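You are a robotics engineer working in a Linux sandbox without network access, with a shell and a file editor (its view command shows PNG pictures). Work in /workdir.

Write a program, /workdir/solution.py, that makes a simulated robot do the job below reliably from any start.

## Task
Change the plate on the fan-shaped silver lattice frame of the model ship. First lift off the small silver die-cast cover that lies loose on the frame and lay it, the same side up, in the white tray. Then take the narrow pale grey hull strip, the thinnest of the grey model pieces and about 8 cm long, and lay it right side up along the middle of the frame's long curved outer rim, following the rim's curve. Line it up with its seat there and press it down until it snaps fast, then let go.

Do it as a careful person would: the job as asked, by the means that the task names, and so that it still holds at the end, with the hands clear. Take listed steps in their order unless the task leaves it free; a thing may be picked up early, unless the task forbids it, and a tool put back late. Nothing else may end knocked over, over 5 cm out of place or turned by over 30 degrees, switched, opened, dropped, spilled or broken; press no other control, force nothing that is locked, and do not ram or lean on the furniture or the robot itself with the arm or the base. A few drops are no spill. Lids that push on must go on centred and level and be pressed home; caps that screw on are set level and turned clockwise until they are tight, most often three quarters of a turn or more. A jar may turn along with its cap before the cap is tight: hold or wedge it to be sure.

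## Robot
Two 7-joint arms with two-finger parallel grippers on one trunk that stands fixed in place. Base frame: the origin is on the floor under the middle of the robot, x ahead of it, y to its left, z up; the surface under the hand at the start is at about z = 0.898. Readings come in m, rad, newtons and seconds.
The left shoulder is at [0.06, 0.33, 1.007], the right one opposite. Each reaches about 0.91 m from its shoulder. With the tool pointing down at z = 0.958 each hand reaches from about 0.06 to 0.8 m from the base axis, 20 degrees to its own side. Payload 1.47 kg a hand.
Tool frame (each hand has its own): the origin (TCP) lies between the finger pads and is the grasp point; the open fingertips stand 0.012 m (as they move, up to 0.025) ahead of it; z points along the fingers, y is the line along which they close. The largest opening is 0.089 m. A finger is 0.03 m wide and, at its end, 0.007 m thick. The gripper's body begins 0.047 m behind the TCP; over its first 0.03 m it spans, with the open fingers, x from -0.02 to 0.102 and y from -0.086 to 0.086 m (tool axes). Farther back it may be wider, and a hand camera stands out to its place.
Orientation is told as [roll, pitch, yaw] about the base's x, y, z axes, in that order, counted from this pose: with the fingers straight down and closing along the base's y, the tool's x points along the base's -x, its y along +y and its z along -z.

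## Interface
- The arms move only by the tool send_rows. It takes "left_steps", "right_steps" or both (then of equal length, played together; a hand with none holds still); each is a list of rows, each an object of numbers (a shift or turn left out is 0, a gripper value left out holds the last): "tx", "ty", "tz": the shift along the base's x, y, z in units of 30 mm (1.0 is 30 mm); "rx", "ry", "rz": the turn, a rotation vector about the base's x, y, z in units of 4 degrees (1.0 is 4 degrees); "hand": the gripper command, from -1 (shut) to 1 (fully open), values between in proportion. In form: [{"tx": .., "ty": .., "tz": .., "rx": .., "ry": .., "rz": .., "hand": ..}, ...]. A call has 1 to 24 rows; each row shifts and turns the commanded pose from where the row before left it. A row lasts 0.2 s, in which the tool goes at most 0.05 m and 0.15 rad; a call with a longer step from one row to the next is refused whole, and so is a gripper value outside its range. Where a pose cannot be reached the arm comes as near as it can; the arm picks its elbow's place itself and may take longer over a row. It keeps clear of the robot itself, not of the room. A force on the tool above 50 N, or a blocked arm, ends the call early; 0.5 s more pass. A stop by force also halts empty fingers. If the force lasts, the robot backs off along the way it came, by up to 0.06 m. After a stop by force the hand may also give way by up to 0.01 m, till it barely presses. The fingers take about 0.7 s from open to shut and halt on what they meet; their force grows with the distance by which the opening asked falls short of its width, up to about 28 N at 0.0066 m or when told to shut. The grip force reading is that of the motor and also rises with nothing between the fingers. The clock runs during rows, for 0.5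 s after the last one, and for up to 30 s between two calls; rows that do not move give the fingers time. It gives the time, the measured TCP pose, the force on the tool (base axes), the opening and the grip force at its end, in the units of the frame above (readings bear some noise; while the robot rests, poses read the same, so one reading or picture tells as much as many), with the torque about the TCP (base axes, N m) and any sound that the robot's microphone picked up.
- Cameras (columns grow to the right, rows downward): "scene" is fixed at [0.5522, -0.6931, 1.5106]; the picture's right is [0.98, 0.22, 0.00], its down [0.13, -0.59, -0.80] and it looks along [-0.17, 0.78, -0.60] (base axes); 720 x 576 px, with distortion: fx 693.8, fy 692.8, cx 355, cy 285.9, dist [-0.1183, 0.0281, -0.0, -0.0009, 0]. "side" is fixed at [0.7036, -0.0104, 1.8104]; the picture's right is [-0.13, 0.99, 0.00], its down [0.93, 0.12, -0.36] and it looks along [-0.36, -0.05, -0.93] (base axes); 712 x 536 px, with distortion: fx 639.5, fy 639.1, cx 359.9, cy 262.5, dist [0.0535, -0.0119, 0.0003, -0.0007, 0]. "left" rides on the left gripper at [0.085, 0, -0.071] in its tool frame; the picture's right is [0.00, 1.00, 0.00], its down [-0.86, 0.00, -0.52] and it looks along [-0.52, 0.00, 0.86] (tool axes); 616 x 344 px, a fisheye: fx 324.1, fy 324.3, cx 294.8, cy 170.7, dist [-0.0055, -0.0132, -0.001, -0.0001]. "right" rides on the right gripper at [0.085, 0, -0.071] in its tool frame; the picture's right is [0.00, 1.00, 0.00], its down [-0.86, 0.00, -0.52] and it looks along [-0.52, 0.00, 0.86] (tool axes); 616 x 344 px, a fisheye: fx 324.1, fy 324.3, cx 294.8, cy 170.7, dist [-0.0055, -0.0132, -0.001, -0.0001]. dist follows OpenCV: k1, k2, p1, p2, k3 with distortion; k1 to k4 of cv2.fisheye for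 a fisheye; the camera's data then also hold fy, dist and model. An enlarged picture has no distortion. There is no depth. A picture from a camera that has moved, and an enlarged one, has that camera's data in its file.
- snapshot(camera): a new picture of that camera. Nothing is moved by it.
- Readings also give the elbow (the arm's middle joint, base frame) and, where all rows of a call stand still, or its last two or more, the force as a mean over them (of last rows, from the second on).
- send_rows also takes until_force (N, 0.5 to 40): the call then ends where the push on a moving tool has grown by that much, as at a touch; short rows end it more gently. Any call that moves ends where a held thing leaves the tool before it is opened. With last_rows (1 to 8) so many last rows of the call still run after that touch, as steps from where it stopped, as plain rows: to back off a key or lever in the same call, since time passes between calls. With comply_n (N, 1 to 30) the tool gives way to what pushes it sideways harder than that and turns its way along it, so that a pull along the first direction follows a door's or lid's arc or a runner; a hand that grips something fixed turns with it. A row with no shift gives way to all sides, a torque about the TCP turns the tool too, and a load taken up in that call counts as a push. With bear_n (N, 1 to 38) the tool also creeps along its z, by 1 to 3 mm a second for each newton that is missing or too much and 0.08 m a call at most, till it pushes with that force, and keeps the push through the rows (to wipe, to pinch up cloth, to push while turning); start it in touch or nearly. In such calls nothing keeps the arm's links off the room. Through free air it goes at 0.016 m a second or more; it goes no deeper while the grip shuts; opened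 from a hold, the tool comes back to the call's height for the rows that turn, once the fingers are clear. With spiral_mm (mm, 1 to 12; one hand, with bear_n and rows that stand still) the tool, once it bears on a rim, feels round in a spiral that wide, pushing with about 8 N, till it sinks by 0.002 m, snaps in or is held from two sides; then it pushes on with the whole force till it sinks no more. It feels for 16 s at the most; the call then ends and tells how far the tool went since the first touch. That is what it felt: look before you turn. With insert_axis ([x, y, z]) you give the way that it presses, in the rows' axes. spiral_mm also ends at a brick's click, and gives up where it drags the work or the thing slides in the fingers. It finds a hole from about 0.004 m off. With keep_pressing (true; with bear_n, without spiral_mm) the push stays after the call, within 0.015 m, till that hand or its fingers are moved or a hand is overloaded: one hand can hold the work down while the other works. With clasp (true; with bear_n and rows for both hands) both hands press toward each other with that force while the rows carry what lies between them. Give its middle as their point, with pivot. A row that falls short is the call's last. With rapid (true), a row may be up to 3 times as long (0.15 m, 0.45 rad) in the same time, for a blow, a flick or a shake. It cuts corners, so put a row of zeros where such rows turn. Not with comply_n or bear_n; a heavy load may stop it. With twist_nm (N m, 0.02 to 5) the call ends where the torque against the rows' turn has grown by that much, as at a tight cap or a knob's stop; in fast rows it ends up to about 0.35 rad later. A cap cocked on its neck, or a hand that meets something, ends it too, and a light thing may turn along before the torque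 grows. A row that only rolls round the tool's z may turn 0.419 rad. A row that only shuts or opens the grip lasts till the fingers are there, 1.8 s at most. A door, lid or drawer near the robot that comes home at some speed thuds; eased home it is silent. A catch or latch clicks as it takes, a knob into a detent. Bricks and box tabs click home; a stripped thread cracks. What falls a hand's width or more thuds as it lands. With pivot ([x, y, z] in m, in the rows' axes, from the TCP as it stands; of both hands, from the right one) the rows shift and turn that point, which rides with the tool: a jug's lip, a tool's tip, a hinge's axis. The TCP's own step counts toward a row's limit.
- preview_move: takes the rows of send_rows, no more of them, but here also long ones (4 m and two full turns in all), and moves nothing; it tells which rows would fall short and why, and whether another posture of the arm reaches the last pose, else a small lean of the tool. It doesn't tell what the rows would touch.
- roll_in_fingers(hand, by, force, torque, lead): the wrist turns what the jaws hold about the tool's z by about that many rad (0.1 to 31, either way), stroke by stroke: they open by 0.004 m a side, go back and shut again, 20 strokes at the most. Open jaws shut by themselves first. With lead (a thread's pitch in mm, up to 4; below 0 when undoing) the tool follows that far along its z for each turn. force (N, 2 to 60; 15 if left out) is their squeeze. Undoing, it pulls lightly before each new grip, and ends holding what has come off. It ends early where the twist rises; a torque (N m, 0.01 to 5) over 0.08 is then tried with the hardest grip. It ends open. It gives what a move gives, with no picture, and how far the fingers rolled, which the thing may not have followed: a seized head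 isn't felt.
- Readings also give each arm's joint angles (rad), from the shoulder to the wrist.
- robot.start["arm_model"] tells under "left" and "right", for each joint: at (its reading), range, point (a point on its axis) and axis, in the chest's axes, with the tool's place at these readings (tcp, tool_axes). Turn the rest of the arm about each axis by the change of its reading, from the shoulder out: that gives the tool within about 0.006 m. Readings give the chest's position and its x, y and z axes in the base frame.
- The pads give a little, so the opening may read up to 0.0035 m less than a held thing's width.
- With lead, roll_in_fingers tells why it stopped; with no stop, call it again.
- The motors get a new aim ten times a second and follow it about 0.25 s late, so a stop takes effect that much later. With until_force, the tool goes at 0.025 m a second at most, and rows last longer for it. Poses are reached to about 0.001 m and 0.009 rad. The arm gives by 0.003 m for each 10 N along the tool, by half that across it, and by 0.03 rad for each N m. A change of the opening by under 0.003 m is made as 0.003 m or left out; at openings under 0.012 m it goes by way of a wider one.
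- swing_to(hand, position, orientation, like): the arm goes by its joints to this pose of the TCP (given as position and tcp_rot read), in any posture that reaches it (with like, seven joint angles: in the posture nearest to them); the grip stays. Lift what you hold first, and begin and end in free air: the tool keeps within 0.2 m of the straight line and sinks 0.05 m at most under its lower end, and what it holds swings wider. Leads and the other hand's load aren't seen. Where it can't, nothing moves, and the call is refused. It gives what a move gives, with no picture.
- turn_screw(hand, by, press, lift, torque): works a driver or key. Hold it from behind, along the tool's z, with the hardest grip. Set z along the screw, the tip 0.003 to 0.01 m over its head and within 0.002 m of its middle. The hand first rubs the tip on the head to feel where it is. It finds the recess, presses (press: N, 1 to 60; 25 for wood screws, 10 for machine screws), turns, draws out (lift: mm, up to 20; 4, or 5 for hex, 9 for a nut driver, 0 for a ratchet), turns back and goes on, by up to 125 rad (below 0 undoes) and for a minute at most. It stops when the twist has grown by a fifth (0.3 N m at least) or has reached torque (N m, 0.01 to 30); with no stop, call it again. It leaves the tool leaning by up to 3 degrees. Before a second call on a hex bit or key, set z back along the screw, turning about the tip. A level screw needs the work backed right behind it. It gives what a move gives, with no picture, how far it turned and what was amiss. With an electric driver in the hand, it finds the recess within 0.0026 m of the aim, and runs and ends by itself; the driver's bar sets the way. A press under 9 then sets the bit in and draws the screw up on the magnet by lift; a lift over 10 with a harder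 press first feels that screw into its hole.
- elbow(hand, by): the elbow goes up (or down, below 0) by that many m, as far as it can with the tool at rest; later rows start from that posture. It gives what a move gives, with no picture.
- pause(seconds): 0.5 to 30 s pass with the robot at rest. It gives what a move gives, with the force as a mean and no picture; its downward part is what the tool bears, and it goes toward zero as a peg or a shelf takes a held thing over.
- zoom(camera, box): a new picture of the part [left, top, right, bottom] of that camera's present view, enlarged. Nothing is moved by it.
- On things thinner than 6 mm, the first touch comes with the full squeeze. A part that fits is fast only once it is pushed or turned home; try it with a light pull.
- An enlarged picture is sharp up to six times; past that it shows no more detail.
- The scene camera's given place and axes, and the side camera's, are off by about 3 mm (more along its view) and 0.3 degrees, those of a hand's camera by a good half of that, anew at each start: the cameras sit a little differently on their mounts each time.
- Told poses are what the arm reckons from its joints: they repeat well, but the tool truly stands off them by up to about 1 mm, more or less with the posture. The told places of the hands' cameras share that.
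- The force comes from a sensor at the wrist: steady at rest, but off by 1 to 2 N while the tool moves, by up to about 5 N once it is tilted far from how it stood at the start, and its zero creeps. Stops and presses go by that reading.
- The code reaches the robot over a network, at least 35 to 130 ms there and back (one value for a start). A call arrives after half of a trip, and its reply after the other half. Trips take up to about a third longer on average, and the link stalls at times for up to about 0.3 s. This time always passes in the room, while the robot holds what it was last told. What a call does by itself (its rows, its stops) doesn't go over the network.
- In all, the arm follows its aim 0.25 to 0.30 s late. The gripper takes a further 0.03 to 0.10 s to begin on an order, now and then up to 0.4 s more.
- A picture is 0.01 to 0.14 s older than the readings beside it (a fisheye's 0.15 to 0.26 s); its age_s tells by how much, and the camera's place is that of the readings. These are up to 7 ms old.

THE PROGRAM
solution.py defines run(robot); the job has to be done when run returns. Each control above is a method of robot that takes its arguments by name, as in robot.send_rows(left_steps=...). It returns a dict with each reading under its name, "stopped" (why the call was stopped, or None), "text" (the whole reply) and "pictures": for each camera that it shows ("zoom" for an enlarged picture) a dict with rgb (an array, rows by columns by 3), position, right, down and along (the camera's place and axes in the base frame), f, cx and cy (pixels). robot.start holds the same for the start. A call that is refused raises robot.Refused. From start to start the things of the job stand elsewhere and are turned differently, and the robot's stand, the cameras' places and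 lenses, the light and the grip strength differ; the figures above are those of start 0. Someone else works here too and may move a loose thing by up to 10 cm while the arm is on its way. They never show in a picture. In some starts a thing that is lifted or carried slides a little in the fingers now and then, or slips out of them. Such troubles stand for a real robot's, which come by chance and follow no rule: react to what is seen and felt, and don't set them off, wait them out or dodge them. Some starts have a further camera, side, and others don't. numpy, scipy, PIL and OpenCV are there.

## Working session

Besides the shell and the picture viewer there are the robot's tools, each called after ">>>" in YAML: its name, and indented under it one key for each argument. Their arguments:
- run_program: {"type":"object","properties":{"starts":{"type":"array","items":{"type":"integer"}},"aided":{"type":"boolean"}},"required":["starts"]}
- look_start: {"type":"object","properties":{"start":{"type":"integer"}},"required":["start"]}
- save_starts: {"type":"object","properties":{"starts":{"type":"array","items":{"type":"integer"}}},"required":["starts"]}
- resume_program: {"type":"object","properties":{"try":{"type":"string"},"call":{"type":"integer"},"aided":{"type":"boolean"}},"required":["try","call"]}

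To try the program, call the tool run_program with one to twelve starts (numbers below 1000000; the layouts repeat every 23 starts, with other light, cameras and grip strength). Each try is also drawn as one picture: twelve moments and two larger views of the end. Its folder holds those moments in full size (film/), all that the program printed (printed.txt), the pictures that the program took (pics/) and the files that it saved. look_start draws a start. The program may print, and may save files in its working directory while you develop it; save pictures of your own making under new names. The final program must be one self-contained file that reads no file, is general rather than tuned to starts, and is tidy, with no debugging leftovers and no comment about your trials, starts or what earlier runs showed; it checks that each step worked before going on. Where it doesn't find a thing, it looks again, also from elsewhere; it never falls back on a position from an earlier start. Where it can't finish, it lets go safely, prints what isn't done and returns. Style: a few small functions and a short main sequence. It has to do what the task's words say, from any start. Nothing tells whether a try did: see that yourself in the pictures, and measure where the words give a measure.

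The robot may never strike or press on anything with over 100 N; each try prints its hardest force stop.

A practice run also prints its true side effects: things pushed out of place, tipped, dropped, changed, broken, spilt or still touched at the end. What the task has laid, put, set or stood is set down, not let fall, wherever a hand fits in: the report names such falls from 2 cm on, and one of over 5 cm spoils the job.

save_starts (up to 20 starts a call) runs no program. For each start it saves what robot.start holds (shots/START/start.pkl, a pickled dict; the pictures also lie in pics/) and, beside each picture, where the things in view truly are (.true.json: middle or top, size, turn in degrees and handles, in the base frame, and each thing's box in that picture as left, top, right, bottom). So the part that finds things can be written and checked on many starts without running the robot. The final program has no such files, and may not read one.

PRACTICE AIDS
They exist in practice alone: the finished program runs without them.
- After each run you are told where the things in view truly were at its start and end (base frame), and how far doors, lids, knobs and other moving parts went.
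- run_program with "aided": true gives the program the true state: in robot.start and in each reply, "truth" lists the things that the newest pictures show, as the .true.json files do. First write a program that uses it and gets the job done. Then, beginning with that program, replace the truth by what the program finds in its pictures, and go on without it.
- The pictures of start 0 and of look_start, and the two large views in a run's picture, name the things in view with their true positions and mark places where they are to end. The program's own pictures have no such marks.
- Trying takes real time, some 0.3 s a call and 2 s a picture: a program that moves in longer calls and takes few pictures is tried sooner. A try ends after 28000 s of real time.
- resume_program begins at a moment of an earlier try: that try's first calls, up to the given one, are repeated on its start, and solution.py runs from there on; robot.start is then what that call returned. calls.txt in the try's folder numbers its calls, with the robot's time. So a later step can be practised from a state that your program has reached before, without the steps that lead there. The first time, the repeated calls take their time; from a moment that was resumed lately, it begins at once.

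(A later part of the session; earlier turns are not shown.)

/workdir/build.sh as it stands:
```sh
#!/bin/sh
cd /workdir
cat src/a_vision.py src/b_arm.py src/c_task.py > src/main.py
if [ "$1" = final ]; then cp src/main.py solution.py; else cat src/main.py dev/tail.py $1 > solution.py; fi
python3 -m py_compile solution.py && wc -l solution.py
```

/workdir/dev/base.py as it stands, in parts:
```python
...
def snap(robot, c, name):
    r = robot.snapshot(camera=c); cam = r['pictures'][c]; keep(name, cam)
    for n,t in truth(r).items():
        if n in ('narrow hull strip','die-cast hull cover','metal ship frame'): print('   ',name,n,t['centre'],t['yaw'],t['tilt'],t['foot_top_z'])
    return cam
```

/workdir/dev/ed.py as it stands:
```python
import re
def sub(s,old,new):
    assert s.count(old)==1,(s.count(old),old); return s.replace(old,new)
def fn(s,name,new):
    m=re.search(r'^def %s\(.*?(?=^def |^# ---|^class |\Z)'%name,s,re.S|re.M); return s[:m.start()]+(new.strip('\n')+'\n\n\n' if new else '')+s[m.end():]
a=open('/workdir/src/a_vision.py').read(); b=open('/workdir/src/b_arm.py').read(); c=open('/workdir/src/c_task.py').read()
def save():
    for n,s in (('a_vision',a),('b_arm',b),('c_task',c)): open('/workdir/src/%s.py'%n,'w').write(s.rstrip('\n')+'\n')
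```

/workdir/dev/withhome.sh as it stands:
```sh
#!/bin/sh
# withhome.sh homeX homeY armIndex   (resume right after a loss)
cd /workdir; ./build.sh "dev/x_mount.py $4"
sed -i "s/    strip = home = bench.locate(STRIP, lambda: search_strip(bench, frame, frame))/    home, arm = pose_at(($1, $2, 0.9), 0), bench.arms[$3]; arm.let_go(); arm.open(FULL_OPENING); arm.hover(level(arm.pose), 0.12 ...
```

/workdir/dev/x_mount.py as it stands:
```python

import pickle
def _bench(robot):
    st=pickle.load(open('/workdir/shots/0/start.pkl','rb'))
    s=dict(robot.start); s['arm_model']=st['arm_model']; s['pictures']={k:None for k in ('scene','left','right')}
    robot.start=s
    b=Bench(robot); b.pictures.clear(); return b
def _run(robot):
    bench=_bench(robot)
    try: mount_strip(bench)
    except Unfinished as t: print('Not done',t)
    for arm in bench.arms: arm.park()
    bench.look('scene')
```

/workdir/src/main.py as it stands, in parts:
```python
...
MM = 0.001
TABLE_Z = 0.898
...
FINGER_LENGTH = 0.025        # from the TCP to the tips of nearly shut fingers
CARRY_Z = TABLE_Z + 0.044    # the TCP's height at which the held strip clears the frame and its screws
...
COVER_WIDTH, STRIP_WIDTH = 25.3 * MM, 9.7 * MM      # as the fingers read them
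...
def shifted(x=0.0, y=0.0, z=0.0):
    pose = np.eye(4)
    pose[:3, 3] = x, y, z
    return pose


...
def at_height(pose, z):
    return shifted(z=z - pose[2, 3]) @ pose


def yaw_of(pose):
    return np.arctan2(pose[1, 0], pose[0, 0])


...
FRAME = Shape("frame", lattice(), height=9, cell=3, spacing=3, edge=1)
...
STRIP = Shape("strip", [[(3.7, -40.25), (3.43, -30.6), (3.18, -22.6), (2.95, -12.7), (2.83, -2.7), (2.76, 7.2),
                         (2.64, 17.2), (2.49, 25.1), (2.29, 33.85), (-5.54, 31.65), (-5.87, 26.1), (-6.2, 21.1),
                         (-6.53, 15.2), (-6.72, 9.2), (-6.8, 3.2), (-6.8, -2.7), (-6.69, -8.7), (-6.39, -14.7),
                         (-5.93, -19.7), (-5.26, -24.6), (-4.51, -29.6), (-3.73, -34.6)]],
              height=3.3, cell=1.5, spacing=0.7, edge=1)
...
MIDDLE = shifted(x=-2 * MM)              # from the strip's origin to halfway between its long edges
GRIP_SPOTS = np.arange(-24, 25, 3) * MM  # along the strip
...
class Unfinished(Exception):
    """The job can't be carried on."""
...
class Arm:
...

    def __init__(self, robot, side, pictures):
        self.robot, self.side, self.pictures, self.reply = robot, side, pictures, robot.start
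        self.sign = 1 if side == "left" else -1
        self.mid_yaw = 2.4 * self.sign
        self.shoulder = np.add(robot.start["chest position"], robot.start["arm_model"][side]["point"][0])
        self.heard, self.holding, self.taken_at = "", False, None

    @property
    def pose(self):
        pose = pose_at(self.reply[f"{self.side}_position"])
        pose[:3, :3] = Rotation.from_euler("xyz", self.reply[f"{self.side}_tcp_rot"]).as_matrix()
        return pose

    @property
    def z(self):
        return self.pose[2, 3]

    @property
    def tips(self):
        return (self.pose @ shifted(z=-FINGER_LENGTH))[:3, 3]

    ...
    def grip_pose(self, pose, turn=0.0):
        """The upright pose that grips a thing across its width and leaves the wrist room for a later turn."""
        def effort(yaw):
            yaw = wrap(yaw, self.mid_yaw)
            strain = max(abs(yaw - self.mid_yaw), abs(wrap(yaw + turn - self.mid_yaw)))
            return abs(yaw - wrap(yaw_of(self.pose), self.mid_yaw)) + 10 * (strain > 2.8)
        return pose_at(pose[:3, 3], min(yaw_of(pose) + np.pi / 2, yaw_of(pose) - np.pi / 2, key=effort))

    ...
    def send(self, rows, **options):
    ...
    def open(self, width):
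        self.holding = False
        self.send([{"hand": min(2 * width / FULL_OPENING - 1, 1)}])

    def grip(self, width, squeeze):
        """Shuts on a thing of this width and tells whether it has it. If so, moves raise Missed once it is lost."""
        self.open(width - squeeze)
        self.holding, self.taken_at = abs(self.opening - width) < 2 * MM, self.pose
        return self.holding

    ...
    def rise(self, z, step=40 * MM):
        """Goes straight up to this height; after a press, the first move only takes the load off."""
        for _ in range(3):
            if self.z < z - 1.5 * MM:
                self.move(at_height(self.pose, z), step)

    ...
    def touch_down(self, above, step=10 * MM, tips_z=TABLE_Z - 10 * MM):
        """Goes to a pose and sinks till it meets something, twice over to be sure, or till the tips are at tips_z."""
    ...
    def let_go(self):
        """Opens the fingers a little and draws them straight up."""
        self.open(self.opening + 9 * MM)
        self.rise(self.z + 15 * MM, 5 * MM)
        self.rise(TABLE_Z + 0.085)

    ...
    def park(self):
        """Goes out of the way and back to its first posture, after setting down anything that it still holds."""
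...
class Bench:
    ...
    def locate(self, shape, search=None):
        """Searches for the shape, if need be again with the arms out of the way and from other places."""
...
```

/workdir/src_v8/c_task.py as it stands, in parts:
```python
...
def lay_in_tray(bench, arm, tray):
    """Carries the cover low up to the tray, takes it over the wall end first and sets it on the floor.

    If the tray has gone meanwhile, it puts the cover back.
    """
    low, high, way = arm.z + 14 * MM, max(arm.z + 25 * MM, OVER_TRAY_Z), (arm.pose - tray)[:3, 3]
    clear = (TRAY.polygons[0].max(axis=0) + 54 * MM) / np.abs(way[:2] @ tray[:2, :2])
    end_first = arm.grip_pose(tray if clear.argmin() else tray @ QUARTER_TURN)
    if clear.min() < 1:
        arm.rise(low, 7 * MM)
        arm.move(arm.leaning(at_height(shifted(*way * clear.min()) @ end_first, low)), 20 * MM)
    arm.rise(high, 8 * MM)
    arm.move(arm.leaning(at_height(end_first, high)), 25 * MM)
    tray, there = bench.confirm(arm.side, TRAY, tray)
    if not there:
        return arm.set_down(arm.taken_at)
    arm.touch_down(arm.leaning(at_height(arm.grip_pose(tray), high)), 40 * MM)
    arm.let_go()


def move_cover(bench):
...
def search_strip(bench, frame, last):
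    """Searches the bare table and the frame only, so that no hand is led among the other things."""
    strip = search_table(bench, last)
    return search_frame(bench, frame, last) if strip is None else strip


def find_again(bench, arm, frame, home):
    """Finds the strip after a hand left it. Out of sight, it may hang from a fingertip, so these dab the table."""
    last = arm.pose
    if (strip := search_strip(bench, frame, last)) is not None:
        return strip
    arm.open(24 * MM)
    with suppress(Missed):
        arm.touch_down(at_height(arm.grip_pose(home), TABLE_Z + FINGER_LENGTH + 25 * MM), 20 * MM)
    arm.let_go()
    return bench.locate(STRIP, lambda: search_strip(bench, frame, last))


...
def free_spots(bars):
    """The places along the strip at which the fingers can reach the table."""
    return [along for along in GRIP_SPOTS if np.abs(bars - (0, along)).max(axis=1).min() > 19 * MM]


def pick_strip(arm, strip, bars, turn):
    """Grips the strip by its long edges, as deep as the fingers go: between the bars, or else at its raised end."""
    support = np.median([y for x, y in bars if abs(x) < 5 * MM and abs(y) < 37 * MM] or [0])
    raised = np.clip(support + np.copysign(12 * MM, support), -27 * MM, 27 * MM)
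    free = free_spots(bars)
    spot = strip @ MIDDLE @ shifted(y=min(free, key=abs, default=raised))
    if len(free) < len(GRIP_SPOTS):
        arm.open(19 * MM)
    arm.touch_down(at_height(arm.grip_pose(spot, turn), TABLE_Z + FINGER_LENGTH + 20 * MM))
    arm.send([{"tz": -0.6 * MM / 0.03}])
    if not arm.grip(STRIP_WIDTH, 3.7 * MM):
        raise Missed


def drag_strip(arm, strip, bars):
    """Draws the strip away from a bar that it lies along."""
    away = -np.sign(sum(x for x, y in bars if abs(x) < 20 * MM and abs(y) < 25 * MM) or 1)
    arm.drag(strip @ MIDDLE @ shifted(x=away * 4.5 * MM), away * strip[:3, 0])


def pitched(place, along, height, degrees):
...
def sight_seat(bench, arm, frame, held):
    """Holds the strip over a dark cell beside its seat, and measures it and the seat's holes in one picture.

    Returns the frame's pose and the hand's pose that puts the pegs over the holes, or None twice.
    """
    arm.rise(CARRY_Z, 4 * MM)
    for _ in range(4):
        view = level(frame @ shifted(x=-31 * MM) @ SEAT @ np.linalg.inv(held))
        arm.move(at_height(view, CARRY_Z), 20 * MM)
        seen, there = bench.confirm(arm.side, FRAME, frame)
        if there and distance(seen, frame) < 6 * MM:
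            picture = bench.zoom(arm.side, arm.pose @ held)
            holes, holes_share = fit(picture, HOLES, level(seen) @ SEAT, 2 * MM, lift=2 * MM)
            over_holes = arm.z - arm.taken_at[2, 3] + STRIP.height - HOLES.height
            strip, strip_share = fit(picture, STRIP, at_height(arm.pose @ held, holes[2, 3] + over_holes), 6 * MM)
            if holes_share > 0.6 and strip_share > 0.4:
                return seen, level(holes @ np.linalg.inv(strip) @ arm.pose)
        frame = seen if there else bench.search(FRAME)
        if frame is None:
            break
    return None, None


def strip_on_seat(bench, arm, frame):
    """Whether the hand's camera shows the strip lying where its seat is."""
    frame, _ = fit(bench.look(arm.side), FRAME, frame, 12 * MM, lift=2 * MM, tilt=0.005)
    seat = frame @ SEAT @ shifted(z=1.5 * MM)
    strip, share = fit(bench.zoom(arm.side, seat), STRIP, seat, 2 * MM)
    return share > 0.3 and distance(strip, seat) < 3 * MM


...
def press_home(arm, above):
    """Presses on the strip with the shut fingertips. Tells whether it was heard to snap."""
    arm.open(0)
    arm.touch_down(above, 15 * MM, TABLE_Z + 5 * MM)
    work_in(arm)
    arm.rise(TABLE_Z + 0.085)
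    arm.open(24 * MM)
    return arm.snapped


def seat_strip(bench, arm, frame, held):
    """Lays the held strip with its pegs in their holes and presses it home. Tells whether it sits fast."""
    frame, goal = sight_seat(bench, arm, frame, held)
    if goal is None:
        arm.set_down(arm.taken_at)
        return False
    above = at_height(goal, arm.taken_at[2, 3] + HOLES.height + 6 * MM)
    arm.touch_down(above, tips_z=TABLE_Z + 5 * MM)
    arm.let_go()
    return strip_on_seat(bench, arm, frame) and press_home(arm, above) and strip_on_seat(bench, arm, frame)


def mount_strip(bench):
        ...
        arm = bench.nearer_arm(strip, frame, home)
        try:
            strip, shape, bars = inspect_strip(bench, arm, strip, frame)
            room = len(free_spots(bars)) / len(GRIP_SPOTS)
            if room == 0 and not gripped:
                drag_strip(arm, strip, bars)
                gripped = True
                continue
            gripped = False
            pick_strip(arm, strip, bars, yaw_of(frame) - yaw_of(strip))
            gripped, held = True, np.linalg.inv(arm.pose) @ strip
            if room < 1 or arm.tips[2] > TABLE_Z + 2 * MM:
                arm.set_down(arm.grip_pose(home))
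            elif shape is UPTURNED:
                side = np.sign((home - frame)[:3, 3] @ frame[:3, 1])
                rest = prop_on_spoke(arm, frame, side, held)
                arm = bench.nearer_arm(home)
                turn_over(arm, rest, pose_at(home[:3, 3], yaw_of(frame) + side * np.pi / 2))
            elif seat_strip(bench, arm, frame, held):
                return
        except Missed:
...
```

```bash
cd /workdir; cat > /tmp/e.py <<'E'
exec(open('dev/ed.py').read())
b=sub(b,'''    @property
    def snapped(self):''','''    @property
    def load(self):
        return -self.reply[f"{self.side}_contact_force"][2]

    @property
    def snapped(self):''')
c=fn(c,'pick_strip','''def pick_strip(arm, strip, bars, turn):
    """Grips the strip by its long edges: deep between the bars, or else just over the bar that it rests on."""
    free, under = free_spots(bars), [y for x, y in bars if abs(x) < 5 * MM and abs(y) < 37 * MM]
    raised = np.clip(2 * np.median(under or [0]), -27 * MM, 27 * MM)
    spot = strip @ MIDDLE @ shifted(y=min(free, key=abs, default=raised))
    floor = FRAME.height if under and not free else -10 * MM
    if len(free) < len(GRIP_SPOTS):
        arm.open(19 * MM)
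    arm.touch_down(at_height(arm.grip_pose(spot, turn), TABLE_Z + FINGER_LENGTH + 20 * MM), tips_z=TABLE_Z + floor)
    arm.send([{"tz": -0.6 * MM / 0.03}])
    if not arm.grip(STRIP_WIDTH, 3.7 * MM):
        raise Missed


def lift_strip(arm, unloaded):
    """Raises the gripped strip a little and feels whether it comes up alone."""
    arm.rise(arm.z + 19 * MM, 4 * MM)
    if arm.load > unloaded + 1.7:
        raise Unfinished("the frame comes up with it")
''')
c=sub(c,'''    arm.rise(CARRY_Z, 4 * MM)
    for _ in range(4):''','''    for _ in range(4):''')
c=sub(c,'''    """Presses on the strip with the shut fingertips. Tells whether it was heard to snap."""''','''    """Presses on the strip with the shut fingertips, and clears the camera's view again."""''')
c=sub(c,'''    arm.open(24 * MM)
    return arm.snapped
''','''    arm.open(24 * MM)
''')
c=sub(c,'''    return strip_on_seat(bench, arm, frame) and press_home(arm, above) and strip_on_seat(bench, arm, frame)
''','''    presses = 0
    while (in_place := strip_on_seat(bench, arm, frame)) and not arm.snapped and presses < 4:
        press_home(arm, above)
        presses += 1
    return in_place and arm.snapped
''')
c=sub(c,'''            gripped = False
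            pick_strip(arm, strip, bars, yaw_of(frame) - yaw_of(strip))
            gripped, held = True, np.linalg.inv(arm.pose) @ strip
            if room < 1 or arm.tips[2] > TABLE_Z + 2 * MM:
''','''            gripped, unloaded = False, arm.load
            pick_strip(arm, strip, bars, yaw_of(frame) - yaw_of(strip))
            gripped, held, deep = True, np.linalg.inv(arm.pose) @ strip, arm.tips[2] < TABLE_Z + 2 * MM
            lift_strip(arm, unloaded)
            if room < 1 or not deep:
''')
c=sub(c,'''    arm.let_go()
    return bench.locate(STRIP, lambda: search_strip(bench, frame, last))''','''    arm.let_go()
    frame = bench.locate(FRAME)
    return bench.locate(STRIP, lambda: search_strip(bench, frame, last))''')
save()
E
python3 /tmp/e.py; ./build.sh; sed -n '/^def pick_strip/,/^def drag_strip/p;/^def mount_strip/,/^def run/p' src/c_task.py; grep -n 'raised\|support' src/c_task.py; sed -n 160,176p runs/082_start95/calls.txt | tr '\n' ';'
```

```text
927 solution.py
def pick_strip(arm, strip, bars, turn):
    """Grips the strip by its long edges: deep between the bars, or else just over the bar that it rests on."""
    free, under = free_spots(bars), [y for x, y in bars if abs(x) < 5 * MM and abs(y) < 37 * MM]
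    raised = np.clip(2 * np.median(under or [0]), -27 * MM, 27 * MM)
    spot = strip @ MIDDLE @ shifted(y=min(free, key=abs, default=raised))
    floor = FRAME.height if under and not free else -10 * MM
    if len(free) < len(GRIP_SPOTS):
        arm.open(19 * MM)
    arm.touch_down(at_height(arm.grip_pose(spot, turn), TABLE_Z + FINGER_LENGTH + 20 * MM), tips_z=TABLE_Z + floor)
    arm.send([{"tz": -0.6 * MM / 0.03}])
    if not arm.grip(STRIP_WIDTH, 3.7 * MM):
        raise Missed


def lift_strip(arm, unloaded):
    """Raises the gripped strip a little and feels whether it comes up alone."""
    arm.rise(arm.z + 19 * MM, 4 * MM)
    if arm.load > unloaded + 1.7:
        raise Unfinished("the frame comes up with it")


def drag_strip(arm, strip, bars):
def mount_strip(bench):
    """Each round takes the strip as it lies: back from the frame to the table, over if upturned, else to its seat."""
    frame, arm, gripped = bench.locate(FRAME), None, True
    strip = home = bench.locate(STRIP, lambda: search_strip(bench, frame, frame))
    for _ in range(40):
        if arm:
            strip, frame = find_again(bench, arm, frame, home), bench.locate(FRAME)
        arm = bench.nearer_arm(strip, frame, home)
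        try:
            strip, shape, bars = inspect_strip(bench, arm, strip, frame)
            room = len(free_spots(bars)) / len(GRIP_SPOTS)
            if room == 0 and not gripped:
                drag_strip(arm, strip, bars)
                gripped = True
                continue
            gripped, unloaded = False, arm.load
            pick_strip(arm, strip, bars, yaw_of(frame) - yaw_of(strip))
            gripped, held, deep = True, np.linalg.inv(arm.pose) @ strip, arm.tips[2] < TABLE_Z + 2 * MM
            lift_strip(arm, unloaded)
            if room < 1 or not deep:
                arm.set_down(arm.grip_pose(home))
            elif shape is UPTURNED:
                side = np.sign((home - frame)[:3, 3] @ frame[:3, 1])
                rest = prop_on_spoke(arm, frame, side, held)
                arm = bench.nearer_arm(home)
                turn_over(arm, rest, pose_at(home[:3, 3], yaw_of(frame) + side * np.pi / 2))
            elif seat_strip(bench, arm, frame, held):
                return
        except Missed:
            arm.let_go()
            arm.open(FULL_OPENING)
            arm.hover(level(arm.pose), 0.12)
        if arm.snapped:
            break
    raise Unfinished("it is not seen to sit fast in its seat")


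def run(robot):
180:    raised = np.clip(2 * np.median(under or [0]), -27 * MM, 27 * MM)
181:    spot = strip @ MIDDLE @ shifted(y=min(free, key=abs, default=raised))
160 250.6 s send_rows;161 252.1 s send_rows;162 252.9 s send_rows;163 253.0 s snapshot;164 253.2 s zoom;165 254.2 s send_rows;166 255.5 s send_rows;167 257.6 s send_rows;168 258.9 s send_rows;169 260.1 s send_rows;170 261.4 s send_rows;171 262.6 s send_rows;172 263.9 s send_rows;173 264.9 s send_rows;174 265.9 s send_rows;175 267.2 s send_rows;176 267.3 s snapshot;
```

```bash
cd /workdir; sh dev/withhome.sh 0.449 0.148 1
```

```text
940 solution.py
1
```

>>> resume_program:
  try: "082_start95"
  call: 164
  aided: true

```text
start 95: the program ran to its end; ended at 534 s after 192 calls; force stops 0; side effects: none; picture: runs/083_start95/film.png
truly, at the start (base frame, m): die-cast hull cover middle [0.511, -0.101, 0.912], turned -90.0 degrees; parts tray top [0.72, -0.05, 0.903], turned -90.0 degrees; metal ship frame middle [0.48, -0.1, 0.903], turned -90.0 degrees; narrow hull strip middle [0.449, 0.148, 0.899], turned -90.0 degrees; strip of black tape middle [0.649, -0.211, 0.9], turned -90.0 degrees; tweezers middle [0.696, 0.08, 0.905], turned -21.0 degrees; tweezers leg middle [0.691, 0.088, 0.905], turned to -0.0 degrees (shut 0.0, open 5.0); phone middle [0.695, 0.243, 0.906], turned -96.0 degrees; nipper handle middle [0.711, -0.227, 0.904], turned to -0.0 degrees (shut 0.0, open 16.0); remote number 9 key middle [0.751, 0.16, 0.917], slid to -0.0 (shut 0.0, open 0.001); parts tray middle [0.72, -0.05, 0.91], turned -90.0 degrees; remote number 8 key middle [0.754, 0.17, 0.917], slid to -0.0 (shut 0.0, open 0.001); cable clip middle [0.657, 0.355, 0.906], turned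 -62.0 degrees; measuring cup middle [0.764, 0.11, 0.916], turned -90.0 degrees; remote number 6 key middle [0.761, 0.157, 0.917], slid to -0.0 (shut 0.0, open 0.001); remote number 7 key middle [0.757, 0.181, 0.917], slid to -0.0 (shut 0.0, open 0.001)
truly, at the end (base frame, m): die-cast hull cover middle [0.715, -0.051, 0.909], turned -93.0 degrees; parts tray top [0.72, -0.05, 0.903], turned -90.0 degrees; metal ship frame middle [0.479, -0.1, 0.903], turned -90.0 degrees; bridge deck middle [0.448, 0.663, 0.907], turned -90.0 degrees; model holder stand middle [0.66, -0.492, 0.93], turned -90.0 degrees; pipette middle [0.643, 0.458, 0.905], turned 8.0 degrees; white charging plug middle [0.627, 0.519, 0.9], turned 180.0 degrees; work light key middle [0.673, 0.493, 0.936], slid to -0.0 (shut 0.0, open 0.001); cable clip middle [0.657, 0.355, 0.906], turned -62.0 degrees; mixing cup middle [0.681, 0.44, 0.92], turned -50.0 degrees; black pigment tub middle [0.634, -0.639, 0.922], turned -90.0 degrees; water bottle cap middle [0.45, 0.86, 1.051], turned -90.0 degrees; pocket work light middle [0.693, 0.488, 0.915], turned -90.0 degrees; hand drill grip middle [0.697, -0.491, 0.914], turned -86.0 degrees
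truly, parts that move: tweezers leg turns from 0 (shut) to 5 (open) degrees: -0 at the start, -0 to -0 on the way, -0 at the end; nipper handle turns from 0 (shut) to 16 (open) degrees: -0 at the start, -0 to -0 on the way, -0 at the end; remote number 9 key slides from 0 (shut) to 1 (open) mm: -0 at the start, -0 to -0 on the way, -0 at the end; remote number 8 key slides from 0 (shut) to 1 (open) mm: -0 at the start, -0 to -0 on the way, -0 at the end; remote number 6 key slides from 0 (shut) to 1 (open) mm: -0 at the start, -0 to -0 on the way, -0 at the end; remote number 7 key slides from 0 (shut) to 1 (open) mm: -0 at the start, -0 to -0 on the way, -0 at the end; work light key slides from 0 (shut) to 1 (open) mm: -0 at the start, -0 to -0 on the way, -0 at the end; torch button slides from 0 (shut) to 2 (open) mm: -0 at the start, -0 to -0 on the way, -0 at the end
slips 3 short 1
```

```bash
cd /workdir; python3 dev/rounds.py 083_start95 | cut -c1-200; grep -n -E 'TRUE (metal|narrow)|^ *[0-9]+ +[0-9.]+ [LR] ' runs/083_start95/log.txt | cut -c1-190 | head -60
```

```text
083_start95 
26 R (566,-101,12|-89,0) z9 op9.5 15s 
47 R (450,149,1|-90,0) z-0 op9.5 LOST 4s 
67 R (467,68,1|-81,178) z-0 op9.2 LOST 5s 
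88 R (460,37,1|-125,178) z-0 op9.2 11s 
108 R (448,141,1|-89,178) z-0 op8.8 LOST 5s 
128 R (423,126,1|-90,178) z-1 op9.2 12s 
142 LP (451,-12,10|113,166) z3 op8.5 12s 
164 R (454,122,1|-95,0) z-0 op9.5 11s snap 
end (565,-102,11|-90,0)
3:      TRUE metal ship frame ([0.48, -0.1, 0.903], -90.0, 0)
4:      TRUE narrow hull strip ([0.566, -0.101, 0.91], -89.0, 0)
11:  4 259.3 R send<follow n=12  p=[330.1, -450.3, 1166.9] rot=[0.1, -0.2, 0.3] F=[1.2, 0.1, 0.3] op=18.7 g=0  
19:  9 263.6 R send<open n=1  p=[330.3, -450.0, 1168.4] rot=[0.0, -0.1, 0.0] F=[1.0, -0.8, -0.1] op=28.1 g=0  
20: 10 264.9 R send<follow n=3  p=[329.7, -449.9, 1183.1] rot=[-0.1, -0.1, 0.0] F=[0.6, -0.8, 0.0] op=28.1 g=0  
21: 11 266.1 R send<open n=1  p=[329.7, -450.1, 1183.2] rot=[-0.1, -0.1, 0.0] F=[0.8, -0.6, 0.1] op=88.7 g=0  
22: 12 267.8 R send<follow n=5  p=[329.9, -450.2, 1017.7] rot=[0.0, 0.0, 0.0] F=[0.9, -0.6, 0.2] op=88.7 g=0  
43: 18 274.8 R send<open n=1  p=[330.0, -450.2, 1018.4] rot=[0.0, -0.1, 0.0] F=[0.7, -0.5, 0.1] op=24.5 g=0  
44: 19 277.9 R send<follow n=12  p=[579.3, -112.9, 956.1] rot=[0.0, -0.2, -90.4] F=[1.3, -0.9, 0.6] op=24.5 g=0  
52: 22 279.6 R send<open n=1  p=[578.4, -112.3, 955.4] rot=[0.1, -0.1, -90.2] F=[0.4, -0.8, 0.2] op=19.3 g=0  
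53: 23 280.8 R send<follow n=3  p=[564.6, -102.6, 943.1] rot=[-0.2, 0.3, -89.3] F=[0.8, -0.6, 0.2] op=19.3 g=0  
54: 24 283.7 R send<touch_down n=11 {'until_force': 2.5} p=[564.6, -102.1, 932.3] rot=[-0.2, 0.3, -89.3] F=[0.9, -1.0, 0.5] op=19.3 g=0  
55: 25 284.5 R send<pick_strip n=1  p=[564.6, -102.1, 931.6] rot=[-0.2, 0.3, -89.3] F=[0.9, -0.8, 1.0] op=19.3 g=0  
56: 26 285.7 R send<open n=1  p=[564.8, -102.3, 931.7] rot=[-0.2, 0.3, -89.3] F=[0.9, -0.7, 0.2] op=9.5 g=18  
57:      TRUE narrow hull strip ([0.565, -0.102, 0.91], -90.0, 0)
58: 27 287.4 R send<follow n=5  p=[564.4, -102.4, 951.4] rot=[-0.2, 0.3, -89.3] F=[0.7, -0.9, 0.1] op=9.5 g=18  
59:      TRUE narrow hull strip ([0.565, -0.102, 0.929], -90.0, 0)
60: 28 290.8 R send<follow n=14  p=[449.8, 148.2, 950.9] rot=[0.2, -0.2, -89.8] F=[1.0, -0.7, -0.1] op=9.5 g=18  
61:      TRUE narrow hull strip ([0.45, 0.149, 0.929], -91.0, 1)
62: 29 296.3 R send<touch_down n=24 {'until_force': 2.5} p=[449.5, 148.5, 926.7] rot=[0.2, -0.1, -89.8] F=[1.1, -1.0, 0.1] op=9.5 g=18  
63:      TRUE narrow hull strip ([0.45, 0.149, 0.905], -91.0, 4)
64: 30 298.2 R send<touch_down n=14 {'until_force': 2.5} p=[449.4, 148.6, 922.6] rot=[0.1, -0.1, -89.8] F=[0.7, -1.0, 0.7] op=9.5 g=18 STOP the force on t 
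65:      TRUE narrow hull strip ([0.45, 0.149, 0.901], -91.0, 4)
66: 31 299.5 R send<touch_down n=10 {'until_force': 2.5} p=[449.4, 148.6, 922.6] rot=[0.1, -0.1, -89.8] F=[0.7, -1.0, 0.6] op=9.5 g=18 STOP the force on t 
67: 32 300.5 R send<open n=1  p=[449.4, 148.5, 922.8] rot=[0.1, -0.1, -89.8] F=[1.2, -1.0, 0.8] op=18.7 g=0  
68:      TRUE narrow hull strip ([0.45, 0.149, 0.899], -90.0, 0)
69: 33 301.9 R send<follow n=4  p=[450.0, 148.0, 938.3] rot=[0.2, -0.1, -89.8] F=[0.9, -1.0, 0.1] op=18.7 g=0  
70: 34 303.0 R send<follow n=2  p=[449.7, 147.7, 982.5] rot=[0.1, -0.1, -89.8] F=[0.8, -1.0, 0.0] op=18.7 g=0  
79: 39 306.1 R send<open n=1  p=[449.6, 148.0, 982.3] rot=[0.1, -0.1, -89.8] F=[0.6, -1.2, -0.1] op=23.9 g=0  
80: 40 307.1 R send<follow n=1  p=[449.0, 157.3, 955.2] rot=[0.0, 0.3, -90.2] F=[0.8, -0.6, 0.1] op=23.9 g=0  
86: 43 308.6 R send<follow n=2  p=[449.7, 158.1, 943.4] rot=[0.3, -0.2, -90.2] F=[0.6, -1.0, 0.1] op=23.9 g=0  
87: 44 313.9 R send<touch_down n=24 {'until_force': 2.5} p=[450.1, 158.4, 922.8] rot=[0.2, -0.1, -90.2] F=[0.4, -1.1, 0.7] op=23.9 g=0 STOP the force on t 
88: 45 315.2 R send<touch_down n=10 {'until_force': 2.5} p=[449.9, 158.3, 922.8] rot=[0.2, -0.2, -90.2] F=[0.5, -1.2, 1.1] op=23.9 g=0 STOP the force on t 
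89: 46 316.1 R send<pick_strip n=1  p=[450.0, 158.4, 922.7] rot=[0.3, -0.1, -90.2] F=[0.6, -1.2, 2.4] op=23.9 g=0  
90: 47 317.4 R send<open n=1  p=[449.2, 158.5, 922.7] rot=[0.1, 0.0, -90.1] F=[0.5, -0.8, 1.1] op=9.5 g=18  
91:      TRUE narrow hull strip ([0.45, 0.149, 0.899], -91.0, 0)
92: 48 319.1 R send<follow n=5  p=[449.4, 158.2, 941.5] rot=[0.2, 0.0, -90.1] F=[0.6, -1.0, 0.0] op=9.5 g=19  
93:      TRUE narrow hull strip ([0.45, 0.149, 0.918], -91.0, 0)
94: 49 320.8 R send<follow n=14  p=[485.4, 51.8, 941.5] rot=[0.0, 0.1, -90.0] F=[1.0, -0.8, 0.4] op=6.8 g=0 STOP the held thing left the tool; the commanded pose is now the measured one 
95:      TRUE narrow hull strip ([0.467, 0.068, 0.899], -81.0, 178)
96: 50 321.9 R send<open n=1  p=[485.6, 50.9, 941.2] rot=[0.0, 0.0, -90.1] F=[0.8, -1.0, 0.2] op=15.7 g=0  
97: 51 323.3 R send<follow n=4  p=[485.4, 51.7, 956.3] rot=[0.1, 0.1, -90.1] F=[0.2, -1.1, -0.1] op=15.7 g=0  
98: 52 324.1 R send<follow n=1  p=[485.4, 51.7, 983.4] rot=[0.1, 0.1, -90.0] F=[0.7, -0.9, 0.1] op=15.7 g=0  
99: 53 325.6 R send<open n=1  p=[485.8, 51.4, 983.5] rot=[0.1, 0.1, -90.1] F=[0.9, -1.0, 0.4] op=88.7 g=0  
100: 54 326.4 R send<follow n=1  p=[484.7, 51.1, 1017.5] rot=[0.1, 0.1, -90.1] F=[0.7, -0.7, 0.1] op=88.7 g=0  
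111: 59 330.1 R send<open n=1  p=[484.9, 51.1, 1017.5] rot=[0.1, 0.1, -90.1] F=[0.6, -1.3, 0.5] op=23.6 g=0  
112: 60 331.2 R send<follow n=2  p=[465.0, 75.3, 955.4] rot=[-0.4, -0.3, -81.2] F=[1.0, -1.4, 0.5] op=23.6 g=0  
118: 63 332.7 R send<follow n=2  p=[466.1, 76.1, 944.1] rot=[0.0, 0.0, -81.2] F=[0.9, -0.8, 0.5] op=23.6 g=0  
119: 64 338.0 R send<touch_down n=24 {'until_force': 2.5} p=[466.9, 76.1, 922.5] rot=[0.0, 0.0, -81.2] F=[0.4, -0.9, 0.8] op=23.6 g=0 STOP the force on t 
120: 65 339.3 R send<touch_down n=10 {'until_force': 2.5} p=[467.0, 76.0, 922.5] rot=[0.0, 0.0, -81.2] F=[0.3, -1.3, 0.9] op=23.6 g=0 STOP the force on t 
121: 66 340.1 R send<pick_strip n=1  p=[467.0, 76.1, 922.5] rot=[0.0, 0.0, -81.2] F=[0.3, -1.1, 0.8] op=23.6 g=0  
122: 67 341.3 R send<open n=1  p=[466.8, 75.9, 922.5] rot=[0.3, 0.1, -81.3] F=[1.5, -0.1, 2.9] op=9.2 g=18  
123:      TRUE narrow hull strip ([0.467, 0.068, 0.899], -81.0, 180)
124: 68 343.0 R send<follow n=5  p=[466.3, 75.7, 940.8] rot=[0.2, 0.1, -81.3] F=[0.9, -1.0, 0.2] op=9.2 g=18  
125:      TRUE narrow hull strip ([0.467, 0.068, 0.917], -81.0, 180)
126: 69 345.7 R send<follow n=21  p=[461.6, 32.5, 941.4] rot=[-0.1, 0.0, -155.9] F=[1.6, -0.8, 1.1] op=5.2 g=0 STOP the held thing left the tool; the commanded pose is now the measured one 
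127:      TRUE narrow hull strip ([0.46, 0.037, 0.899], -125.0, 178)
128: 70 346.7 R send<open n=1  p=[461.7, 32.2, 941.1] rot=[-0.1, -0.1, -155.8] F=[0.8, -1.0, 0.6] op=14.0 g=0  
129: 71 348.1 R send<follow n=4  p=[461.4, 32.5, 956.7] rot=[-0.1, -0.1, -155.8] F=[0.3, -1.3, 0.5] op=14.0 g=0  
130: 72 349.1 R send<follow n=1  p=[461.5, 32.1, 982.9] rot=[-0.1, 0.0, -155.9] F=[1.1, -1.2, 0.5] op=14.0 g=0  
```

```bash
cd /workdir; cat > dev/x_repress.py <<'E'

_wi=work_in; _k=[0]
def work_in(arm):
    _k[0]+=1
    if _k[0]>1: _wi(arm)
_ms=mount_strip
def mount_strip(bench):
    _ms(bench); print('FIRST DONE')
    for a in bench.arms: a.heard=''; a.park()
    _ms(bench)
E
./build.sh dev/x_repress.py
```

```text
937 solution.py
```

>>> run_program:
  starts: [2]
  aided: true

```text
start 2: the program ran to its end; ended at 322 s after 240 calls; force stops 1, the hardest at 50 N; side effects: ship frame was pushed out of place; picture: runs/084_start2/film.png
truly, at the start (base frame, m): die-cast hull cover middle [0.421, -0.193, 0.912], turned -90.0 degrees; parts tray top [0.67, -0.05, 0.903], turned -90.0 degrees; metal ship frame middle [0.39, -0.192, 0.903], turned -90.0 degrees; narrow hull strip middle [0.399, 0.148, 0.899], turned -90.0 degrees; starboard frame screw middle [0.309, -0.236, 0.913], turned to -0.0 degrees (shut 0.0, open 3240.0); port frame screw middle [0.309, -0.148, 0.913], turned to -0.0 degrees (shut 0.0, open 3240.0); tweezers middle [0.646, 0.08, 0.905], turned -21.0 degrees; tweezers leg middle [0.641, 0.088, 0.905], turned to -0.0 degrees (shut 0.0, open 5.0); phone middle [0.645, 0.243, 0.906], turned -96.0 degrees; parts tray middle [0.67, -0.05, 0.91], turned -90.0 degrees; remote number 9 key middle [0.701, 0.16, 0.917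], slid to -0.0 (shut 0.0, open 0.001); measuring cup middle [0.714, 0.11, 0.916], turned -90.0 degrees; remote number 8 key middle [0.704, 0.17, 0.917], slid to -0.0 (shut 0.0, open 0.001); remote number 6 key middle [0.711, 0.157, 0.917], slid to -0.0 (shut 0.0, open 0.001); remote number 7 key middle [0.707, 0.181, 0.917], slid to -0.0 (shut 0.0, open 0.001); remote number 5 key middle [0.714, 0.167, 0.917], slid to -0.0 (shut 0.0, open 0.001)
truly, at the end (base frame, m): die-cast hull cover middle [0.673, -0.047, 0.909], turned 89.0 degrees; parts tray top [0.67, -0.05, 0.903], turned -90.0 degrees; metal ship frame middle [0.319, -0.209, 0.903], turned -101.0 degrees; bridge deck middle [0.398, 0.663, 0.907], turned -90.0 degrees; starboard frame screw middle [0.232, -0.237, 0.913], turned to 0.0 degrees (shut 0.0, open 3240.0); narrow hull strip middle [0.404, -0.227, 0.909], turned -100.0 degrees; model holder stand middle [0.61, -0.492, 0.93], turned -90.0 degrees; pipette middle [0.593, 0.458, 0.905], turned 8.0 degrees; white charging plug middle [0.577, 0.519, 0.9], turned 180.0 degrees; work light key middle [0.623, 0.493, 0.936], slid to -0.0 (shut 0.0, open 0.001); mixing cup middle [0.631, 0.44, 0.92], turned -50.0 degrees; cable clip middle [0.607, 0.355, 0.906], turned -62.0 degrees; black pigment tub middle [0.584, -0.639, 0.922], turned -90.0 degrees; port frame screw middle [0.249, -0.15, 0.913], turned to 0.0 degrees (shut 0.0, open 3240.0); pocket work light middle [0.643, 0.488, 0.915], turned -90.0 degrees; hand drill grip middle [0.647, -0.491, 0.914], turned -86.0 degrees
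truly, parts that move: starboard frame screw turns from 0 (shut) to 3240 (open) degrees: -0 at the start, -0 to -0 on the way, 0 at the end; port frame screw turns from 0 (shut) to 3240 (open) degrees: -0 at the start, -0 to -0 on the way, 0 at the end; tweezers leg turns from 0 (shut) to 5 (open) degrees: -0 at the start, -0 to -0 on the way, -0 at the end; remote number 9 key slides from 0 (shut) to 1 (open) mm: -0 at the start, -0 to -0 on the way, -0 at the end; remote number 8 key slides from 0 (shut) to 1 (open) mm: -0 at the start, -0 to -0 on the way, -0 at the end; remote number 6 key slides from 0 (shut) to 1 (open) mm: -0 at the start, -0 to -0 on the way, -0 at the end; remote number 7 key slides from 0 (shut) to 1 (open) mm: -0 at the start, -0 to -0 on the way, -0 at the end; remote number 5 key slides from 0 (shut) to 1 (open) mm: -0 at the start, -0 to -0 on the way, -0 at the end
slips 0 short 0
```

```bash
cd /workdir; python3 dev/rounds.py 084_start2 | cut -c1-200; grep -n -E 'FIRST|Not done|TRUE (metal|narrow)|work_in|pick_strip|drag|limit|open n=1.* g=(1[0-9]|[4-9]) |fit strip' runs/084_start2/log.txt | cut -c1-170 | sed -n '8,75p'
```

```text
084_start2 
52 R (399,148,1|-90,0) z1 op9.7 14s snap 
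113 R (475,-194,11|-89,0) z9 op9.7 pop 9s 
141 R (491,-170,1|-85,178) z10 op5.9 EMPTY 1s thud drag 
183 R (385,-165,8|70,14) z9 op8.6 13s 
211 R (481,-207,1|90,0) z0 op9.7 13s snap 
end (404,-227,11|-100,0)
98:      TRUE narrow hull strip ([0.442, -0.197, 0.917], -92.0, 3)
100:      TRUE narrow hull strip ([0.442, -0.198, 0.917], -92.0, 3)
103:      TRUE narrow hull strip ([0.445, -0.192, 0.919], -92.0, 3)
105:      TRUE narrow hull strip ([0.446, -0.191, 0.919], -92.0, 3)
109:      fit strip (446.6 -185.6 919.4 | 0.11 -0.00 -0.04) -> (447.8 -186.0 919.4 | 0.11 -0.00 -1.75) 0.62
111:      TRUE narrow hull strip ([0.476, -0.194, 0.916], -90.0, 3)
113:      TRUE narrow hull strip ([0.476, -0.194, 0.912], -90.0, 3)
115:      TRUE narrow hull strip ([0.476, -0.194, 0.91], -90.0, 0)
118:      TRUE narrow hull strip ([0.475, -0.194, 0.91], -89.0, 0)
124:      fit strip (477.7 -186.7 910.2 | 0.05 0.27 -0.06) -> (478.3 -187.8 910.2 | 0.05 0.27 0.47) 0.92
134:      fit strip (477.7 -186.6 910.0 | 0.14 0.18 -0.04) -> (477.5 -188.6 910.0 | 0.14 0.18 0.62) 0.93
139: 80 112.0 R send<work_in n=3 {'bear_n': 12} p=[476.1, -187.5, 935.8] rot=[0.5, 0.3, -88.1] F=[-0.8, -0.2, 12.3] op=0.0 g=22  
140: 81 113.2 R send<work_in n=3 {'bear_n': 12} p=[475.9, -187.5, 935.8] rot=[0.7, 0.3, -88.1] F=[1.0, 0.6, 11.7] op=0.0 g=22  
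141: 82 114.3 R send<work_in n=3 {'bear_n': 12} p=[475.8, -187.5, 935.8] rot=[0.9, 0.3, -88.2] F=[3.4, 1.6, 10.6] op=0.0 g=22  
142: 83 115.5 R send<work_in n=3 {'bear_n': 12} p=[475.7, -187.6, 935.7] rot=[1.0, 0.4, -88.2] F=[4.6, 2.1, 11.6] op=0.0 g=22  
143: 84 116.7 R send<work_in n=3 {'bear_n': 12} p=[475.6, -187.6, 935.7] rot=[1.2, 0.5, -88.2] F=[5.5, 2.6, 12.6] op=0.0 g=22  
144: 85 117.9 R send<work_in n=3 {'bear_n': 12} p=[474.9, -187.9, 935.7] rot=[1.3, 0.5, -88.1] F=[6.7, 3.0, 11.8] op=0.0 g=22  
145:      TRUE metal ship frame ([0.389, -0.192, 0.903], -90.0, 0)
146: 86 119.1 R send<work_in n=3 {'bear_n': 12} p=[475.0, -187.8, 935.7] rot=[1.1, 0.5, -88.1] F=[3.9, 2.0, 13.3] op=0.0 g=22  
147: 87 120.3 R send<work_in n=3 {'bear_n': 12} p=[475.1, -187.8, 935.7] rot=[0.9, 0.4, -88.1] F=[2.6, 1.6, 12.6] op=0.0 g=22  
148: 88 121.5 R send<work_in n=3 {'bear_n': 12} p=[475.2, -187.8, 935.6] rot=[0.7, 0.3, -88.0] F=[1.3, 1.2, 11.7] op=0.0 g=22  
149: 89 122.7 R send<work_in n=3 {'bear_n': 12} p=[475.3, -187.7, 935.6] rot=[0.5, 0.3, -88.0] F=[-0.8, 0.3, 12.6] op=0.0 g=22  
150:      TRUE narrow hull strip ([0.475, -0.194, 0.91], -88.0, 0)
151: 90 123.9 R send<work_in n=3 {'bear_n': 12} p=[475.6, -187.7, 935.7] rot=[0.4, 0.2, -88.0] F=[-2.5, -0.4, 11.6] op=0.0 g=22  
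152: 91 125.1 R send<work_in n=3 {'bear_n': 12} p=[476.1, -187.6, 935.7] rot=[0.2, 0.2, -88.0] F=[-4.0, -1.2, 11.8] op=0.0 g=22  
153: 92 126.2 R send<work_in n=3 {'bear_n': 18} p=[476.4, -187.5, 934.4] rot=[0.5, 0.3, -88.1] F=[-3.0, -0.4, 16.7] op=0.0 g=22  {'heard': 'snap'}
154:      TRUE narrow hull strip ([0.475, -0.194, 0.909], -88.0, 0)
156:      TRUE narrow hull strip ([0.475, -0.194, 0.909], -89.0, 0)
162:      fit strip (477.1 -186.8 910.2 | 0.13 0.16 -0.14) -> (477.2 -187.9 910.2 | 0.13 0.16 1.46) 0.98
163:FIRST DONE
192:112 149.6 R send<pick_strip n=1  p=[476.0, -203.7, 932.5] rot=[-0.1, 0.1, -88.3] F=[0.0, 0.3, 0.5] op=18.7 g=0  
193:113 150.7 R send<open n=1  p=[475.6, -203.6, 932.2] rot=[-0.2, 0.2, -88.2] F=[-0.1, 0.2, 0.7] op=9.7 g=18  
194:      TRUE metal ship frame ([0.39, -0.192, 0.903], -90.0, 0)
195:      TRUE narrow hull strip ([0.476, -0.194, 0.909], -90.0, 0)
197:      TRUE metal ship frame ([0.389, -0.192, 0.903], -90.0, 0)
198:      TRUE narrow hull strip ([0.475, -0.194, 0.927], -90.0, 1)
200:      TRUE narrow hull strip ([0.479, -0.17, 0.927], -89.0, 1)
202:      TRUE narrow hull strip ([0.48, -0.17, 0.91], -89.0, 1)
205:      TRUE narrow hull strip ([0.491, -0.17, 0.899], -85.0, 178)
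245:140 185.5 R send<pick_strip n=1  p=[492.5, -162.3, 934.1] rot=[0.1, 0.1, -85.4] F=[-0.4, 0.4, 2.4] op=18.7 g=0  
277:158 205.8 R send<touch_down n=24 {'until_force': 2.5} p=[497.4, -160.5, 930.3] rot=[0.0, 0.3, -85.5] F=[-0.7, 0.8, 4.1] op=0.0 g=0 STOP the force on the tool passed i
278:      TRUE metal ship frame ([0.365, -0.199, 0.904], -94.0, 0)
279:      TRUE narrow hull strip ([0.459, -0.152, 0.91], -7.0, 151)
281:      TRUE metal ship frame ([0.32, -0.209, 0.903], -101.0, 0)
282:      TRUE narrow hull strip ([0.385, -0.165, 0.906], 70.0, 14)
284:161 212.3 R send<drag n=15 {'bear_n': 6} p=[513.2, -159.0, 922.5] rot=[-0.3, 0.1, -85.3] F=[-3.1, 0.5, 4.5] op=0.0 g=0  
319:182 238.8 R send<pick_strip n=1  p=[394.2, -139.7, 932.3] rot=[0.0, 0.0, -110.5] F=[-0.2, 0.3, 0.8] op=18.7 g=0  
321:      TRUE narrow hull strip ([0.385, -0.165, 0.907], 67.0, 11)
323:      TRUE narrow hull strip ([0.384, -0.165, 0.926], 67.0, 11)
325:      TRUE narrow hull strip ([0.481, -0.207, 0.925], 91.0, 11)
327:      TRUE narrow hull strip ([0.481, -0.207, 0.905], 90.0, 9)
329:      TRUE narrow hull strip ([0.481, -0.207, 0.9], 90.0, 2)
331:      TRUE narrow hull strip ([0.481, -0.207, 0.9], 90.0, 1)
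333:      TRUE narrow hull strip ([0.481, -0.207, 0.899], 90.0, 0)
364:210 281.1 R send<pick_strip n=1  p=[482.0, -207.6, 923.3] rot=[0.1, 0.3, -90.0] F=[-0.6, 0.2, 2.6] op=24.6 g=0  
365:211 282.2 R send<open n=1  p=[482.1, -207.5, 923.2] rot=[0.0, 0.2, -90.0] F=[-1.0, 0.1, 3.1] op=9.7 g=19  
366:      TRUE narrow hull strip ([0.482, -0.208, 0.899], 89.0, 0)
368:      TRUE narrow hull strip ([0.481, -0.208, 0.918], 89.0, 0)
370:      TRUE narrow hull strip ([0.371, -0.218, 0.917], -102.0, 0)
375:      fit strip (373.3 -218.3 918.6 | 0.29 0.23 -11.12) -> (371.0 -212.6 918.6 | 0.29 0.23 -12.04) 0.64
377:      TRUE narrow hull strip ([0.405, -0.227, 0.916], -100.0, 0)
379:      TRUE narrow hull strip ([0.405, -0.227, 0.91], -100.0, 0)
387:      fit strip (404.8 -222.9 911.0 | -0.05 0.41 -10.88) -> (404.6 -221.5 911.0 | -0.05 0.41 -10.53) 0.89
391:      TRUE narrow hull strip ([0.405, -0.227, 0.91], -101.0, 0)
393:      TRUE narrow hull strip ([0.405, -0.227, 0.91], -100.0, 0)
394:228 304.5 R send<work_in n=3 {'bear_n': 12} p=[403.9, -226.0, 935.7] rot=[-0.1, -0.2, 80.0] F=[-4.7, -1.3, 13.4] op=0.0 g=22  
395:      TRUE narrow hull strip ([0.405, -0.227, 0.91], -101.0, 0)
396:229 305.6 R send<work_in n=3 {'bear_n': 12} p=[403.8, -226.0, 935.8] rot=[-0.2, -0.2, 80.0] F=[-2.6, -0.5, 12.5] op=0.0 g=22  
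```

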